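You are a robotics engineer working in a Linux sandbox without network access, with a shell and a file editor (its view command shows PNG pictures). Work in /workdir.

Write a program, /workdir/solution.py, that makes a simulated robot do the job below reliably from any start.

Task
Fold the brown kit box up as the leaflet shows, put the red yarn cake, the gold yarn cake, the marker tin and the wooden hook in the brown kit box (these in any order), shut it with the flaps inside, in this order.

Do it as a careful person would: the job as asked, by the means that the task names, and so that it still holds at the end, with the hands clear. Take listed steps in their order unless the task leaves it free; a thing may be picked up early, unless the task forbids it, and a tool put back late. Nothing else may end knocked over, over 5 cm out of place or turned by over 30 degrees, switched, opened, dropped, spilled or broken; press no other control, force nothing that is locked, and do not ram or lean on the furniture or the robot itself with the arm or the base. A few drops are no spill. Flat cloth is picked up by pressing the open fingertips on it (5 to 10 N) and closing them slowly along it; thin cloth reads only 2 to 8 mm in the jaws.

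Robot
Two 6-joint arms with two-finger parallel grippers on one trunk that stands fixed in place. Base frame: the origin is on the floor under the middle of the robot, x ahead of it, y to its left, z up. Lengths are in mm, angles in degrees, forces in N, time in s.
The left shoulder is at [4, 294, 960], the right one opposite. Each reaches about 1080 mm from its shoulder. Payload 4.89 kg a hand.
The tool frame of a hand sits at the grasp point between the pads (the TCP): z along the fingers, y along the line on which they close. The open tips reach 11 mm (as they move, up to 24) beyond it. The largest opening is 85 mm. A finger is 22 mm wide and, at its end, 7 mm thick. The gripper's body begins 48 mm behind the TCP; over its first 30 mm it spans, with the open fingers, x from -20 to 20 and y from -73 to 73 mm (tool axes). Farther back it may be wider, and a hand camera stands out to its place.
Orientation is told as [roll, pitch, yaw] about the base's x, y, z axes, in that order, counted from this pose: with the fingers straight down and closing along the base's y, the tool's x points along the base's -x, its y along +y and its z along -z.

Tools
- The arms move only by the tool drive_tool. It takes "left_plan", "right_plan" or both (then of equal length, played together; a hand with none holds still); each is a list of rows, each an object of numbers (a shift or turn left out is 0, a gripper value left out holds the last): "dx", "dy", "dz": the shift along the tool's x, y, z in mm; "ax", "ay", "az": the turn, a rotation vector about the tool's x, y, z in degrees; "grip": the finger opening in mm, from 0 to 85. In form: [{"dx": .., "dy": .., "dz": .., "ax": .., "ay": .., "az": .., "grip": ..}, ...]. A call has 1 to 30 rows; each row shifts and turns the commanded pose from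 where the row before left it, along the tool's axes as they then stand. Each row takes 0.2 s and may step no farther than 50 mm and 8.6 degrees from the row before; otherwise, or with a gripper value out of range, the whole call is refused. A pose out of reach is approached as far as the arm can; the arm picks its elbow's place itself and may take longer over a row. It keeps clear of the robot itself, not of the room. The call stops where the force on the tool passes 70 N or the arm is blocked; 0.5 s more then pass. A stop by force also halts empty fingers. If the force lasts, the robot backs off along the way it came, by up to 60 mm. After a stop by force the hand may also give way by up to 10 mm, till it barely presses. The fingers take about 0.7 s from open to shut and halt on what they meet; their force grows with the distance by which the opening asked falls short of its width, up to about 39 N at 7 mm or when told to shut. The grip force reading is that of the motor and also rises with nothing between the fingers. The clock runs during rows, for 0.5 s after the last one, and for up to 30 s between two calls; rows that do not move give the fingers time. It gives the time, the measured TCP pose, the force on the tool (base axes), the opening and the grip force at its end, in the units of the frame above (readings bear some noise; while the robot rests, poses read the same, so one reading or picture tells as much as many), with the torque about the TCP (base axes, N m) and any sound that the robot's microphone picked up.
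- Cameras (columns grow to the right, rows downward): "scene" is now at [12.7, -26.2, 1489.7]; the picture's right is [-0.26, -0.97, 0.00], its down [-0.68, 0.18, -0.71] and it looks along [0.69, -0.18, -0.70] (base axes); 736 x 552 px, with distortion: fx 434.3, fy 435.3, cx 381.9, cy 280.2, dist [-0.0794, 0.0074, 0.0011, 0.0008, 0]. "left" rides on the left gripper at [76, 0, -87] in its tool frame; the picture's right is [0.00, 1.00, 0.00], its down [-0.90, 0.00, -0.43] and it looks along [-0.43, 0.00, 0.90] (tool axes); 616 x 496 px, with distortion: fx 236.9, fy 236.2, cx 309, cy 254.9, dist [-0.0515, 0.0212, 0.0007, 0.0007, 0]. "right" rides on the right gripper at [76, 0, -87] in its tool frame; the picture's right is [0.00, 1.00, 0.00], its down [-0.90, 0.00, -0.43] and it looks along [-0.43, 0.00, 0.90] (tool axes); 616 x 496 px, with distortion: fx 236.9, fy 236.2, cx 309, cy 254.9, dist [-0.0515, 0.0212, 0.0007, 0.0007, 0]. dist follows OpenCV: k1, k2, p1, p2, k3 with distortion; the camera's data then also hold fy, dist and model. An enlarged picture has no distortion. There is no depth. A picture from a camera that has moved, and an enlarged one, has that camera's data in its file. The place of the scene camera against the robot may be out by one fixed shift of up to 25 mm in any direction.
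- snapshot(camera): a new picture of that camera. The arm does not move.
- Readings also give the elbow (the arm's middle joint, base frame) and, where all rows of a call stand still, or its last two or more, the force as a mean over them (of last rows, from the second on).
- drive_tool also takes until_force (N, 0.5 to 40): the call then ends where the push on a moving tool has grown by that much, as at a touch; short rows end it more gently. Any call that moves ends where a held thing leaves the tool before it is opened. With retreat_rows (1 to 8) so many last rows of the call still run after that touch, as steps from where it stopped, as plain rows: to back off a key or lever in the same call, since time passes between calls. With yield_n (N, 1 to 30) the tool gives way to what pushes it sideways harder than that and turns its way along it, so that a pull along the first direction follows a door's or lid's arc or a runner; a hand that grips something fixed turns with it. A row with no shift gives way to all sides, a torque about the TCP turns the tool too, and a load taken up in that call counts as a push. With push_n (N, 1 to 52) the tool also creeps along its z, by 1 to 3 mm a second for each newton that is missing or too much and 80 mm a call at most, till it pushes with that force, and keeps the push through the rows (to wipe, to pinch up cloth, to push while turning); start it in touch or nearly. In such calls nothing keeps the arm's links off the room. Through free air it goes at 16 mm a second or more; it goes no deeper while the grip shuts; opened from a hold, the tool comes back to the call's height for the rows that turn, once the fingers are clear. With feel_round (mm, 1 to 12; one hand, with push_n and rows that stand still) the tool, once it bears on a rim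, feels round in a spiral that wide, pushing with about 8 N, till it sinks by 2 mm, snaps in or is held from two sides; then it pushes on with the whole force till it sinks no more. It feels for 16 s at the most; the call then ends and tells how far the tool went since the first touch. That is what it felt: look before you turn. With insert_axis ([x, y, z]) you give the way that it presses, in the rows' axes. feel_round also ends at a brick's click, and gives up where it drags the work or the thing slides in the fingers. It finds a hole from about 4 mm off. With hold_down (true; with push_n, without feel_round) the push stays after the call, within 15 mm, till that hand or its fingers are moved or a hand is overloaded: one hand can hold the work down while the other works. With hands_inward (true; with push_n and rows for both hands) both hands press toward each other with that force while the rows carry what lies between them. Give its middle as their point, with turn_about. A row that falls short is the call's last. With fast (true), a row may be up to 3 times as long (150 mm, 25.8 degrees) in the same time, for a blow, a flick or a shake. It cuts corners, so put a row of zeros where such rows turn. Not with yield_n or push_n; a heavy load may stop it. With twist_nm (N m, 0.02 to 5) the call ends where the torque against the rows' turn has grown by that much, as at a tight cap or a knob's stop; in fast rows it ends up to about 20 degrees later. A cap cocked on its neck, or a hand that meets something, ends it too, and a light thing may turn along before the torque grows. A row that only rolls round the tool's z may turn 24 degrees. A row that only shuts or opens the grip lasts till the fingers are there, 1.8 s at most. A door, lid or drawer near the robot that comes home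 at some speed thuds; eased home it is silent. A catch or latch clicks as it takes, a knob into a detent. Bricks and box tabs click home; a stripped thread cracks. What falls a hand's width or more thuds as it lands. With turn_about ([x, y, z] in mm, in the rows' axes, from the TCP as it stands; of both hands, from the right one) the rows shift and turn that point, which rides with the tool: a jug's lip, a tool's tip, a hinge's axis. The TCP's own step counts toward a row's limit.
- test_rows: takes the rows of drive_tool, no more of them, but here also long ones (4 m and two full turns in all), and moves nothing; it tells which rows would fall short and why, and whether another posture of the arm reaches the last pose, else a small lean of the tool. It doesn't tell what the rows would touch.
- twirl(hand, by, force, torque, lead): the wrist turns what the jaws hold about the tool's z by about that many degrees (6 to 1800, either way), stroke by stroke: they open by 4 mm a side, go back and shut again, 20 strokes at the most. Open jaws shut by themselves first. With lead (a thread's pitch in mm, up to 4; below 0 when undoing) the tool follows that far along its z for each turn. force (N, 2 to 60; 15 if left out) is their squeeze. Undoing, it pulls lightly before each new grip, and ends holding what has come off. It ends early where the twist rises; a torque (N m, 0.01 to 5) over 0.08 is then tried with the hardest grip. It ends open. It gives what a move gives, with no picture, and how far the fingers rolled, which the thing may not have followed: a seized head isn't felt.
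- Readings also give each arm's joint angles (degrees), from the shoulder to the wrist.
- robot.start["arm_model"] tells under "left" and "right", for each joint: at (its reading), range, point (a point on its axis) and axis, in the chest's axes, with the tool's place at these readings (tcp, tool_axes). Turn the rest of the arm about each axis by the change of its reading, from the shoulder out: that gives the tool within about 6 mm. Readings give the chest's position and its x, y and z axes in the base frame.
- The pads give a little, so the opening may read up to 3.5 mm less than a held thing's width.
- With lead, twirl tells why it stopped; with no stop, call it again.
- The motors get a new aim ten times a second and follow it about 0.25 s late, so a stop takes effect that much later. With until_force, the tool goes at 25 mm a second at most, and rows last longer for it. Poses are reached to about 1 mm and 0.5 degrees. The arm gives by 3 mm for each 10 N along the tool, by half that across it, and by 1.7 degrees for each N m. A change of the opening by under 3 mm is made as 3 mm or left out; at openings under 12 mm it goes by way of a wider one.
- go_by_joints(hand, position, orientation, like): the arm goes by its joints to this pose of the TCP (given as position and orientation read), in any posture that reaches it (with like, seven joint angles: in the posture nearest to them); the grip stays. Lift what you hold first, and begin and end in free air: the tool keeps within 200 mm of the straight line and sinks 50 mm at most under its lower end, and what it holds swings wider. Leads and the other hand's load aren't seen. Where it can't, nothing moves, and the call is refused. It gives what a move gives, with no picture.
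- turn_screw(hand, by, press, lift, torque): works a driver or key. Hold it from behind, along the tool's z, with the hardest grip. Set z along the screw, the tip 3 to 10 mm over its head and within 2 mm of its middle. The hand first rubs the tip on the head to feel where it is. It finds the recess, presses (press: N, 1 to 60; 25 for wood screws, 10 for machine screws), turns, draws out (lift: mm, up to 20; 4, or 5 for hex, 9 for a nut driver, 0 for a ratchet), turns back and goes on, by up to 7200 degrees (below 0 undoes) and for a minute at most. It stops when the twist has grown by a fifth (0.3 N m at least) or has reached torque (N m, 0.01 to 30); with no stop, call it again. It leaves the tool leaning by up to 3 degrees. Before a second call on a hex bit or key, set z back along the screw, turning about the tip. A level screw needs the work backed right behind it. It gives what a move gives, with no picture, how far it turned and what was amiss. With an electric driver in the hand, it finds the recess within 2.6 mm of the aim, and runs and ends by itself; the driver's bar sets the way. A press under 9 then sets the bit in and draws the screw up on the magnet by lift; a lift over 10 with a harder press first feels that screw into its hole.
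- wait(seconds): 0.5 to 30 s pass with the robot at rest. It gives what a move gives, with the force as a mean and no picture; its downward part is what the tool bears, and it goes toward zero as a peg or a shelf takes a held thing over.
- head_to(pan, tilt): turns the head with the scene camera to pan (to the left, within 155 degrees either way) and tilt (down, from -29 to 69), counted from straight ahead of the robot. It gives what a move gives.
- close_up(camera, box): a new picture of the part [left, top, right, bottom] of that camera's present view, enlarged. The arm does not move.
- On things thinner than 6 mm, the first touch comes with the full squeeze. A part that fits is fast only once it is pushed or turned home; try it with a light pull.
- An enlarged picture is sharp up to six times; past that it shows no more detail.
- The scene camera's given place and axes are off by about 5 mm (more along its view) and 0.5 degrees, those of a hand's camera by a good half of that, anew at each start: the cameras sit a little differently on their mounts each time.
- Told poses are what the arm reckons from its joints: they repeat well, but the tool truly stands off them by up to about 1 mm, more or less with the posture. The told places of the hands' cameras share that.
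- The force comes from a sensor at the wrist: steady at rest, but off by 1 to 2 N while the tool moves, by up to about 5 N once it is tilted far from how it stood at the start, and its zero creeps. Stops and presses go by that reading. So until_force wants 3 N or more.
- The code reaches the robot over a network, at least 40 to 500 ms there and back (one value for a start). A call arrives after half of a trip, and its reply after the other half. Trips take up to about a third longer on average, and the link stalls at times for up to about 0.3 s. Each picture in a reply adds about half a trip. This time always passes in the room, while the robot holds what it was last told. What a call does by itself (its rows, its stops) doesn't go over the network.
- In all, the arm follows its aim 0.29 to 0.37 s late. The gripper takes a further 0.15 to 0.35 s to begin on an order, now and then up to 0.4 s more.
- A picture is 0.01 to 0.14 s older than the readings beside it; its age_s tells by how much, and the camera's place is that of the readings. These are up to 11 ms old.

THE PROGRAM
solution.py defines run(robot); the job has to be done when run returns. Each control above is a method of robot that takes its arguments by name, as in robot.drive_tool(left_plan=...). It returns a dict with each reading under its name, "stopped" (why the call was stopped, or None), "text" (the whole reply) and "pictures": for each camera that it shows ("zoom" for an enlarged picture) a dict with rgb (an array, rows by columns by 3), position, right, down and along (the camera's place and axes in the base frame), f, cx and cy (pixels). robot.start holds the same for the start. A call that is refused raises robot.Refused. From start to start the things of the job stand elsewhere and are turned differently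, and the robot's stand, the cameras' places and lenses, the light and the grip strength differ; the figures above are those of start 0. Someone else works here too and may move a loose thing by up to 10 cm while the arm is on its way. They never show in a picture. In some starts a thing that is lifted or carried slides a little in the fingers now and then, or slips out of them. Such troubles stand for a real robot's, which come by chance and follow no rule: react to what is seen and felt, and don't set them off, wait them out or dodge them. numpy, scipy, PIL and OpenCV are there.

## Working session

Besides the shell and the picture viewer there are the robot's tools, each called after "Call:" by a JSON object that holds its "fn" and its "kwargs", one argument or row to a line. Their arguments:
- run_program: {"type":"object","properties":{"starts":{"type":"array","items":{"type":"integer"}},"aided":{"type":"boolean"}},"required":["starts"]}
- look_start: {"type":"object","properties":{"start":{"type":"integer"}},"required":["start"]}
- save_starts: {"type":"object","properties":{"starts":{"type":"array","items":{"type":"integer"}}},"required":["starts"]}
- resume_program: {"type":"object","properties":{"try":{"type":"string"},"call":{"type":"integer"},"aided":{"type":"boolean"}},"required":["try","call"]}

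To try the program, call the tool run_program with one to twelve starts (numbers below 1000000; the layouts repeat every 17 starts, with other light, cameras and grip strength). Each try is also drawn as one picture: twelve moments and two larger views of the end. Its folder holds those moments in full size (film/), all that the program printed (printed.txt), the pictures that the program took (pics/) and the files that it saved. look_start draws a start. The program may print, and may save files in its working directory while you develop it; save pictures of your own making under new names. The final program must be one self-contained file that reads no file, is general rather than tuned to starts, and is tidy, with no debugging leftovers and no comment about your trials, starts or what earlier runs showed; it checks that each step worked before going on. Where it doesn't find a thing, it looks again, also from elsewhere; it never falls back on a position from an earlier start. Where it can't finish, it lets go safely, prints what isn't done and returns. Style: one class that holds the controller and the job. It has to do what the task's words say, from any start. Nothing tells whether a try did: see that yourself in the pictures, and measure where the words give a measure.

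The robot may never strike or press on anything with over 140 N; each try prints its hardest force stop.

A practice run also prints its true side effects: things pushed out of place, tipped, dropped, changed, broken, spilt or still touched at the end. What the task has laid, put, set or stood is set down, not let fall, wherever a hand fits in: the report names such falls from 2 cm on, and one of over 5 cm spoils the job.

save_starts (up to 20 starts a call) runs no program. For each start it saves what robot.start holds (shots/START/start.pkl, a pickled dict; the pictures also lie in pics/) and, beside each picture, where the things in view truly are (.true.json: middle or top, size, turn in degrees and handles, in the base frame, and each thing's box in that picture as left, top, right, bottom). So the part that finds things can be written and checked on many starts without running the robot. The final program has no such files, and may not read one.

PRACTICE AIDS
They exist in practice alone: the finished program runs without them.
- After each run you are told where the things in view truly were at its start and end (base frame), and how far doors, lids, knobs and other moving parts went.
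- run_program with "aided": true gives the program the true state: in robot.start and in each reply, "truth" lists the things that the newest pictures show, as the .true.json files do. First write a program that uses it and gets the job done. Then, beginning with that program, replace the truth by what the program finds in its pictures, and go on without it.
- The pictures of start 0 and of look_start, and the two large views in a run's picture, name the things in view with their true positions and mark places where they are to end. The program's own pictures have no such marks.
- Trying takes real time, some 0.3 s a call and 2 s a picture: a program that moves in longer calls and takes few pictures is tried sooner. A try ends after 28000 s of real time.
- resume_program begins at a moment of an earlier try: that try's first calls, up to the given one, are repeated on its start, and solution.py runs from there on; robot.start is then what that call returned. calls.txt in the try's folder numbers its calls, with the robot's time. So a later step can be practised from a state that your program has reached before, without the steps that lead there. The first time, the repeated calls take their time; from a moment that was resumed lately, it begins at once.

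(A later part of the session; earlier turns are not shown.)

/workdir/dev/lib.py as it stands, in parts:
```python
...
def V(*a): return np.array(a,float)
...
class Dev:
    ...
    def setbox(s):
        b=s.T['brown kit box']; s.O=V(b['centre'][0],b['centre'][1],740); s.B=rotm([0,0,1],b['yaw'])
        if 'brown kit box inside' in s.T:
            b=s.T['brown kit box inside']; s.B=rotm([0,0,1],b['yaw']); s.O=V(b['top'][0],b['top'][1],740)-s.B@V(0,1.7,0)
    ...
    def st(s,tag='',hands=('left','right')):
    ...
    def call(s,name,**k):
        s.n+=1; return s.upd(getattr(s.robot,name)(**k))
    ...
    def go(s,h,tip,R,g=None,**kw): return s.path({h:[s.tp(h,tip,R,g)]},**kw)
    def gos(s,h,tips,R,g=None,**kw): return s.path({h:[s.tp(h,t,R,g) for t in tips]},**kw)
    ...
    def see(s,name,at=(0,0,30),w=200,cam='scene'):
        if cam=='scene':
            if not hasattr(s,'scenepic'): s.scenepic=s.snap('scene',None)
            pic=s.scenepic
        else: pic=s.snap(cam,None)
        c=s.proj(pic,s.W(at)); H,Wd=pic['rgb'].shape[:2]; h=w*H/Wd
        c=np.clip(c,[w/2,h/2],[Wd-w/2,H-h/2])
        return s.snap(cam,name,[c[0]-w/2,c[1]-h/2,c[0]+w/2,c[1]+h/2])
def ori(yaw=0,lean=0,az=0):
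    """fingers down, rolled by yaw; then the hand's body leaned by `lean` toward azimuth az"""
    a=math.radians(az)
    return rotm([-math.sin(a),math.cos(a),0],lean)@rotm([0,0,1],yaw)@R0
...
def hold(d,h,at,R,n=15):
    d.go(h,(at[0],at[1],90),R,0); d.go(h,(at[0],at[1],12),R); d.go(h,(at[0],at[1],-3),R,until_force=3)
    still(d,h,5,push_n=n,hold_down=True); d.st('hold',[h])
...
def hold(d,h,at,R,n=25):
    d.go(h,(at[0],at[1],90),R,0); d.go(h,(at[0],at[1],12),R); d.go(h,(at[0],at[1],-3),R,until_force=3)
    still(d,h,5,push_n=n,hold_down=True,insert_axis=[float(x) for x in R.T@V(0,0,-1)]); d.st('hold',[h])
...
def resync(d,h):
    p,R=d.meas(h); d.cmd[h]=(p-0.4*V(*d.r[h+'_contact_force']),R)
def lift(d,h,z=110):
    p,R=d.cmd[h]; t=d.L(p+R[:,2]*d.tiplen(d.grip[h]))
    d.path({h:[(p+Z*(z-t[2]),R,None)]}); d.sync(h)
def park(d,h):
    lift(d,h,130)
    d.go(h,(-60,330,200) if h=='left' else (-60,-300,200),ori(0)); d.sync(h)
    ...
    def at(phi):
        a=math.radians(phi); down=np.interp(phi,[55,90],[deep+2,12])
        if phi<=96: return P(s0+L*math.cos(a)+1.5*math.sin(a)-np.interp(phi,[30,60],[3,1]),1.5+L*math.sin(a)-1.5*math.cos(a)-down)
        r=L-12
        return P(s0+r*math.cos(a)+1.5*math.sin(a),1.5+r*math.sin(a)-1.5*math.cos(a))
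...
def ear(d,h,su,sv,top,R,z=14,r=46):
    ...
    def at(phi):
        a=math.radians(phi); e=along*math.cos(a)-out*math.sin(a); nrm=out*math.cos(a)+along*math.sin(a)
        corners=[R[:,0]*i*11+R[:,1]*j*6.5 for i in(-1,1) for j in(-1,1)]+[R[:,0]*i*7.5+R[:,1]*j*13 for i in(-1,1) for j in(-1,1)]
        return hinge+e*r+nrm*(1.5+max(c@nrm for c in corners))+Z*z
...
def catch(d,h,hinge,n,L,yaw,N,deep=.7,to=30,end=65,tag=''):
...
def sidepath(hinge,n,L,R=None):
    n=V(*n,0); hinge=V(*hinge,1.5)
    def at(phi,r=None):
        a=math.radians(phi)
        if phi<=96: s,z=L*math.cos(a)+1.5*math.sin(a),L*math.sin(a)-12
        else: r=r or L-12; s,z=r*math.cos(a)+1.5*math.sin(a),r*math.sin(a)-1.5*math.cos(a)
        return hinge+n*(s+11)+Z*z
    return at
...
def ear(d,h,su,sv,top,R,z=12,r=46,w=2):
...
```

Call:
{"fn": "resume_program", "kwargs": {
  "try": "028_start6",
  "call": 137,
  "aided": true
}}

```text
start 6: the program ran to its end; ended at 279 s after 18 calls; force stops 0; side effects: kit box is still touched; picture: runs/029_start6/film.png
truly, at the start (base frame, mm): brown kit box middle [768.0, -53.0, 741.0], turned -4.0 degrees; yarn cake middle [612.0, -308.0, 756.0], turned -72.0 degrees; brown kit box inside top [768.0, -51.0, 743.0], turned -4.0 degrees; yarn cake middle [903.0, -375.0, 756.0], turned 109.0 degrees; marker tin middle [777.0, -304.0, 749.0], turned -22.0 degrees; wooden hook middle [745.0, -465.0, 748.0], turned 100.0 degrees; brown kit box left back ear middle [653.0, 56.0, 741.0], turned to 0.0 degrees (shut 90.0, open 0.0); brown kit box left side middle [646.0, -45.0, 741.0], turned to 0.0 degrees (shut 90.0, open 0.0); brown kit box left lid wing middle [669.0, 156.0, 741.0], turned to 0.0 degrees (shut 90.0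, open 0.0); brown kit box back wall middle [774.0, 49.0, 741.0], turned to -0.0 degrees (shut 90.0, open 0.0); brown kit box left front ear middle [639.0, -147.0, 741.0], turned to -0.0 degrees (shut 90.0, open 0.0); brown kit box lid middle [780.0, 146.0, 741.0], turned to 0.0 degrees (shut 90.0, open 0.0); brown kit box inner wall middle [758.0, -212.0, 741.0], turned to -0.0 degrees (shut 90.0, open 0.0); brown kit box lid flap middle [786.0, 238.0, 741.0], turned to 0.0 degrees (shut 90.0, open 0.0); brown kit box front wall middle [761.0, -155.0, 741.0], turned to -0.0 degrees (shut 90.0, open 0.0); crown band middle [686.0, -745.0, 774.0], turned -90.0 degrees
truly, at the end (base frame, mm): brown kit box middle [689.0, 46.0, 741.0], turned -6.0 degrees; yarn cake middle [612.0, -308.0, 756.0], turned -72.0 degrees; brown kit box inside top [689.0, 48.0, 743.0], turned -6.0 degrees; yarn cake middle [903.0, -375.0, 756.0], turned 109.0 degrees; marker tin middle [777.0, -304.0, 749.0], turned -22.0 degrees; wooden hook middle [745.0, -465.0, 748.0], turned 100.0 degrees; brown kit box back wall middle [699.0, 148.0, 742.0], turned to 0.5 degrees (shut 90.0, open 0.0); brown kit box wall top middle [682.0, -27.0, 793.0], turned to 89.6 degrees (shut 90.0, open 0.0); brown kit box right back ear middle [796.0, 138.0, 767.0], turned to -0.4 degrees (shut 90.0, open 0.0); brown kit box left back ear middle [603.0, 157.0, 767.0], turned to -0.5 degrees (shut 90.0, open 0.0); brown kit box right side middle [786.0, 36.0, 767.0], turned to 89.2 degrees (shut 90.0, open 0.0); brown kit box left side middle [593.0, 56.0, 767.0], turned to 89.2 degrees (shut 90.0, open 0.0); brown kit box inner wall middle [682.0, -23.0, 767.0], turned to 89.6 degrees (shut 90.0, open 0.0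); brown kit box front wall middle [682.0, -31.0, 767.0], turned to 89.4 degrees (shut 90.0, open 0.0); brown kit box left front ear middle [615.0, -20.0, 767.0], turned to 89.6 degrees (shut 90.0, open 0.0); brown kit box right front ear middle [749.0, -34.0, 767.0], turned to 89.6 degrees (shut 90.0, open 0.0)
truly, parts that move: brown kit box left back ear turns from 90 (shut) to 0 (open) degrees: 0 at the start, -0.5 to 0 on the way, -0.5 at the end; brown kit box left side turns from 90 (shut) to 0 (open) degrees: 0 at the start, 0 to 90.7 on the way, 89.2 at the end; brown kit box left lid wing turns from 90 (shut) to 0 (open) degrees: 0 at the start, 0 to 0 on the way, 0 at the end; brown kit box back wall turns from 90 (shut) to 0 (open) degrees: -0 at the start, -0 to 0.6 on the way, 0.5 at the end; brown kit box left front ear turns from 90 (shut) to 0 (open) degrees: -0 at the start, -0 to 90.8 on the way, 89.6 at the end; brown kit box lid turns from 90 (shut) to 0 (open) degrees: 0 at the start, -0.7 to 0 on the way, -0.6 at the end; brown kit box inner wall turns from 90 (shut) to 0 (open) degrees: -0 at the start, -0 to 109.9 on the way, 89.6 at the end; brown kit box lid flap turns from 90 (shut) to 0 (open) degrees: 0 at the start, 0 to 0 on the way, 0 at the end
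```

```bash
cd /workdir; ./pr 400| sed 's/A\[.*t=/t=/'
```

```text
runs/029_start6
[3] look t=254 R tip[-0.1 -19.4 108.7] F[0.3 0.6 0.3] g30 -6 LS=89 RS=89 LF=90 FW=90 WT=77 IW=102 LID=-1
[6] look t=261 R tip[-0.6 -20.1 108.7] F[-0.4 0.6 0. ] g30 -6 LS=89 RS=89 LF=90 FW=90 WT=77 IW=102 LID=-1
 HEARD 001], [-0.001, -0.0001, 1.0]] | head pan, tilt: [-12.4, 39.5] | heard: click, click
[11] press5 t=268 R tip[0.1 -73.1 54.4] F[0.5 0.5 5.8] g0 -6 LS=89 RS=89 LF=90 RF=90 FW=90 WT=81 IW=98 heard:click, click
[12] press10 t=270 R tip[0.1 -73.1 54.2] F[-0.1 -0.3 9.1] g0 -6 LS=89 RS=89 LF=90 RF=90 FW=90 WT=81 IW=98
[13] press20 t=272 R tip[0.2 -71.9 53.8] F[-3.1 -1.2 20.7] g0 -6 LS=89 RS=89 LF=91 RF=91 FW=90 WT=82 IW=97
[14] press30 t=274 R tip[0.1 -71.8 52.8] F[-4.6 -1.2 30.6] g0 -6 LS=89 RS=89 LF=91 RF=91 FW=90 WT=89 IW=90
[15] up t=275 R tip[-0.2 -72.2 95.2] F[-0.4 0.4 -0.2] g0 -6 LS=89 RS=89 LF=90 RF=90 FW=89 WT=90 IW=90
[16] look t=278 R tip[-0.6 -20.7 109.7] F[-0.1 -0. 0. ] g30 -6 LS=89 RS=89 LF=90 RF=90 FW=89 WT=90 IW=90 BW=1
```

```bash
cd /workdir
cat >> dev/lib.py <<'E'
def crease(d,h,hinge,n,L,top,yaw,N=13,deep=.7,w=2):
    catch(d,h,hinge,n,L,yaw,N,deep)
    R=ori(yaw); at=sidepath(hinge,n,L); nn=V(*n,0)
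    def at2(p):
        q=at(p); q[2]=max(q[2],3); return q
    d.go(h,at2(20)+nn*6+Z*25,R); d.go(h,at2(20)+nn*6,R)
    up=[25,35,45,60,75,90]+list(np.linspace(100,top,7))
    d.gos(h,[at2(p) for p in up],R); d.st('top',[h])
    if w: d.call('wait',seconds=w)
    d.gos(h,[at2(p) for p in up[-2:2:-1]]+[at2(60)*V(1,1,0)+Z*90],R); d.st('rel',[h])
E
cat > dev/e8.py <<'E'
def run(robot):
    d=Dev(robot)
    d.see('s',(0,-50,30),120); d.setbox(); d.grip['left']=0
    resync(d,'left'); park(d,'left')
    hold(d,'right',(0,-15),ori(90,30,-90),25,(-2,0)); d.setbox()
    h='left'
    ear(d,h,-1,1,155,ori(0)); ear(d,h,1,1,155,ori(0))
    d.go(h,(0,330,150),ori(-90)); resync(d,'right'); lift(d,'right',120)
    hold(d,'right',(0,165),ori(90,35,-90),35,(-3,0)); d.setbox()
    crease(d,h,(0,270.5),(0,1),44.5,172,-90,17,4)
    d.see('a',(0,200,30),200); d.setbox()
    crease(d,h,(-92,215),(-1,0),44.5,150,0); d.setbox()
    crease(d,h,(92,215),(1,0),44.5,150,0)
    park(d,h); d.st('end')
    d.see('b',(0,150,30),250)
E
./mk e8.py
```

```text
(no output)
```

Call:
{"fn": "resume_program", "kwargs": {
  "try": "029_start6",
  "call": 155,
  "aided": true
}}

```text
start 6: the program ran to its end; ended at 426 s after 70 calls; force stops 0; side effects: kit box lid is still touched; picture: runs/030_start6/film.png
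truly, at the start (base frame, mm): brown kit box middle [768.0, -53.0, 741.0], turned -4.0 degrees; yarn cake middle [612.0, -308.0, 756.0], turned -72.0 degrees; brown kit box inside top [768.0, -51.0, 743.0], turned -4.0 degrees; yarn cake middle [903.0, -375.0, 756.0], turned 109.0 degrees; marker tin middle [777.0, -304.0, 749.0], turned -22.0 degrees; wooden hook middle [745.0, -465.0, 748.0], turned 100.0 degrees; brown kit box left back ear middle [653.0, 56.0, 741.0], turned to 0.0 degrees (shut 90.0, open 0.0); brown kit box left side middle [646.0, -45.0, 741.0], turned to 0.0 degrees (shut 90.0, open 0.0); brown kit box left lid wing middle [669.0, 156.0, 741.0], turned to 0.0 degrees (shut 90.0, open 0.0); brown kit box back wall middle [774.0, 49.0, 741.0], turned to -0.0 degrees (shut 90.0, open 0.0); brown kit box left front ear middle [639.0, -147.0, 741.0], turned to -0.0 degrees (shut 90.0, open 0.0); brown kit box lid middle [780.0, 146.0, 741.0], turned to 0.0 degrees (shut 90.0, open 0.0); brown kit box inner wall middle [758.0, -212.0, 741.0], turned to -0.0 degrees (shut 90.0, open 0.0); brown kit box lid flap middle [786.0, 238.0, 741.0], turned to 0.0 degrees (shut 90.0, open 0.0); brown kit box front wall middle [761.0, -155.0, 741.0], turned to -0.0 degrees (shut 90.0, open 0.0); crown band middle [686.0, -745.0, 774.0], turned -90.0 degrees
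truly, at the end (base frame, mm): brown kit box middle [689.0, 47.0, 742.0], turned -5.0 degrees; yarn cake middle [612.0, -308.0, 756.0], turned -72.0 degrees; brown kit box inside top [690.0, 49.0, 743.0], turned -5.0 degrees; yarn cake middle [903.0, -375.0, 756.0], turned 109.0 degrees; brown kit box lid middle [708.0, 246.0, 741.0], turned to 0.2 degrees (shut 90.0, open 0.0); brown kit box back wall middle [699.0, 149.0, 741.0], turned to -0.1 degrees (shut 90.0, open 0.0); brown kit box left back ear middle [629.0, 128.0, 767.0], turned to 87.5 degrees (shut 90.0, open 0.0); brown kit box right back ear middle [764.0, 115.0, 766.0], turned to 87.2 degrees (shut 90.0, open 0.0); brown kit box left lid wing middle [615.0, 258.0, 761.0], turned to 82.4 degrees (shut 90.0, open 0.0); brown kit box right lid wing middle [804.0, 240.0, 761.0], turned to 79.9 degrees (shut 90.0, open 0.0); brown kit box lid flap middle [715.0, 314.0, 762.0], turned to 96.7 degrees (shut 90.0, open 0.0); brown kit box left side middle [593.0, 56.0, 767.0], turned to 90.0 degrees (shut 90.0, open 0.0); brown kit box right side middle [785.0, 38.0, 767.0], turned to 91.2 degrees (shut 90.0, open 0.0); brown kit box inner wall middle [683.0, -22.0, 767.0], turned to 89.8 degrees (shut 90.0, open 0.0); brown kit box wall top middle [682.0, -26.0, 793.0], turned to 89.4 degrees (shut 90.0, open 0.0); brown kit box front wall middle [682.0, -29.0, 767.0], turned to 89.4 degrees (shut 90.0, open 0.0)
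truly, parts that move: brown kit box left back ear turns from 90 (shut) to 0 (open) degrees: 0 at the start, -0.5 to 155.2 on the way, 87.5 at the end; brown kit box left side turns from 90 (shut) to 0 (open) degrees: 0 at the start, 0 to 90.2 on the way, 90 at the end; brown kit box left lid wing turns from 90 (shut) to 0 (open) degrees: 0 at the start, 0 to 146.5 on the way, 82.4 at the end; brown kit box back wall turns from 90 (shut) to 0 (open) degrees: -0 at the start, -0.1 to 0.6 on the way, -0.1 at the end; brown kit box left front ear turns from 90 (shut) to 0 (open) degrees: -0 at the start, -0 to 90.8 on the way, 89.6 at the end; brown kit box lid turns from 90 (shut) to 0 (open) degrees: 0 at the start, -0.6 to 0.2 on the way, 0.2 at the end; brown kit box inner wall turns from 90 (shut) to 0 (open) degrees: -0 at the start, -0 to 102.5 on the way, 89.8 at the end; brown kit box lid flap turns from 90 (shut) to 0 (open) degrees: 0 at the start, 0 to 170.1 on the way, 96.7 at the end
```

```bash
cd /workdir; ./pr 400| sed 's/LS=89 RS=89//; s/LF=90//; s/RF=90//; s/FW=[0-9]*//; s/WT=[0-9]*//; s/IW=[0-9]*//'
```

```text
runs/030_start6
[8] hold t=297 R tip[0. -14.9 8.3] F[-2.9 -2.7 24.6] g0 -6     
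[11] etop t=305 L tip[-64.9 37.5 10.9] F[0.2 0.5 -0.5] g0 -6 LS=90 RS=89  LB=155   
[13] erel t=312 L tip[-58.9 104. 85.5] F[-0.4 -0.1 -0.7] g0 box[1. 0.1 -0. ] -6 LS=90 RS=89  LB=88   
[16] etop t=319 L tip[63.6 38.1 10.7] F[-1.1 0.6 0.6] g0 box[1. 0.1 -0. ] -6 LS=90 RS=91  LB=88 RB=155   
[18] erel t=325 L tip[58.4 104.9 85.6] F[-0.9 -0.4 -1. ] g0 box[1. 0.1 -0. ] -6 LS=90 RS=91  LB=88 RB=87   
[24] hold t=338 R tip[0.1 165. 9. ] F[-2. -4.5 34.3] g0 box[1. 0.1 -0. ] -6 LS=90 RS=91 LB=88 RB=87  
[30] push t=345 L tip[0.4 324.5 -2.7] F[-1.2 17.3 0.4] g0 -6 LS=90 RS=91 LB=88 RB=87   FL=1
[31] lift t=348 L tip[0.7 317.7 20.8] F[-2. 11.1 1.6] g0 -6 LS=90 RS=91 LB=88 RB=87   FL=34
[32] arc r0=37.6 s0=-1.5 t=350 L tip[0.2 297.9 37.3] F[1.2 3.8 0.8] g0 -6 LS=90 RS=91 LB=88 RB=87   FL=70
[33] rel t=352 L tip[-1.4 325.9 59.9] F[-0.7 -0.2 -0.6] g0 -6 LS=90 RS=91 LB=88 RB=87   FL=33
[36] top t=358 L tip[-0.9 248.8 8.5] F[-0.2 0.9 2.5] g0 -6 LS=90 RS=91 LB=88 RB=87   FL=170
[38] rel t=364 L tip[-1. 305.6 88.8] F[-0.7 -0.5 -1.6] g0 -6 LS=90 RS=91 LB=88 RB=87   FL=97
[45] push t=375 L tip[-147.5 215.5 1.1] F[-11.2 2.7 3.7] g0 -6 LS=90 RS=91 LB=88 RB=87   FL=97
[46] lift t=378 L tip[-142.7 215.6 21.1] F[-9.2 2.2 -1.2] g0 -6 LS=90 RS=91 LB=88 RB=87   FL=97 LW=28
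[47] arc r0=40.7 s0=-0.0 t=379 L tip[-122. 215.4 41. ] F[-6.6 0.9 2.7] g0 -6 LS=90 RS=91 LB=88 RB=87   FL=97 LW=68
[48] rel t=381 L tip[-149.8 215.4 62. ] F[-0.8 -0.5 -0.3] g0 -6 LS=90 RS=91 LB=88 RB=87   FL=97 LW=32
[51] top t=387 L tip[-76.2 215.4 21.7] F[-4.1 1.2 1.7] g0 -6 LS=90 RS=91 LB=88 RB=87   FL=97 LW=146
[53] rel t=393 L tip[-127.5 215.8 91.5] F[-1. -0.6 -1.1] g0 -6 LS=90 RS=91 LB=88 RB=87   FL=97 LW=82
[59] push t=403 L tip[143.9 214.9 1.2] F[12.2 -0.7 0.4] g0 box[-0.1 1. -0. ] -6 LS=90 RS=91 LB=88 RB=87   FL=97 LW=82
[60] lift t=406 L tip[137.8 215.5 22.6] F[9. 1.3 -0.8] g0 box[-0.1 1. -0. ] -5 LS=90 RS=91 LB=88 RB=87   FL=97 LW=82 RW=30
[61] arc r0=40.2 s0=-3.6 t=407 L tip[119.1 215.3 40.5] F[5.6 0.6 3. ] g0 ERR3 box[-0.1 1. -0. ] -5 LS=90 RS=91 LB=88 RB=87   FL=97 LW=82 RW=66
[62] rel t=409 L tip[146.6 214.9 60.2] F[-1. -0.2 -0.9] g0 box[-0.1 1. -0. ] -5 LS=90 RS=91 LB=88 RB=87   FL=97 LW=82 RW=31
[65] top t=415 L tip[77. 214.8 21.5] F[0.1 -0.6 3.6] g0 box[-0.1 1. -0. ] -5 LS=90 RS=91 LB=88 RB=87   FL=97 LW=82 RW=142
[67] rel t=421 L tip[128.2 215.1 90.1] F[-1.1 -0.3 -0.2] g0 box[-0.1 1. -0. ] -5 LS=90 RS=91 LB=88 RB=87   FL=97 LW=82 RW=80
[69] end t=425 L tip[-60.2 331.1 200.4] F[-0.7 0.2 -0.3] g0 R tip[-1.7 165.9 9. ] F[-3.1 -2.6 34.3] g0 box[-0.1 1. -0. ] -5 LS=90 RS=91 LB=88 RB=87   FL=97 LW=82 RW=80
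```

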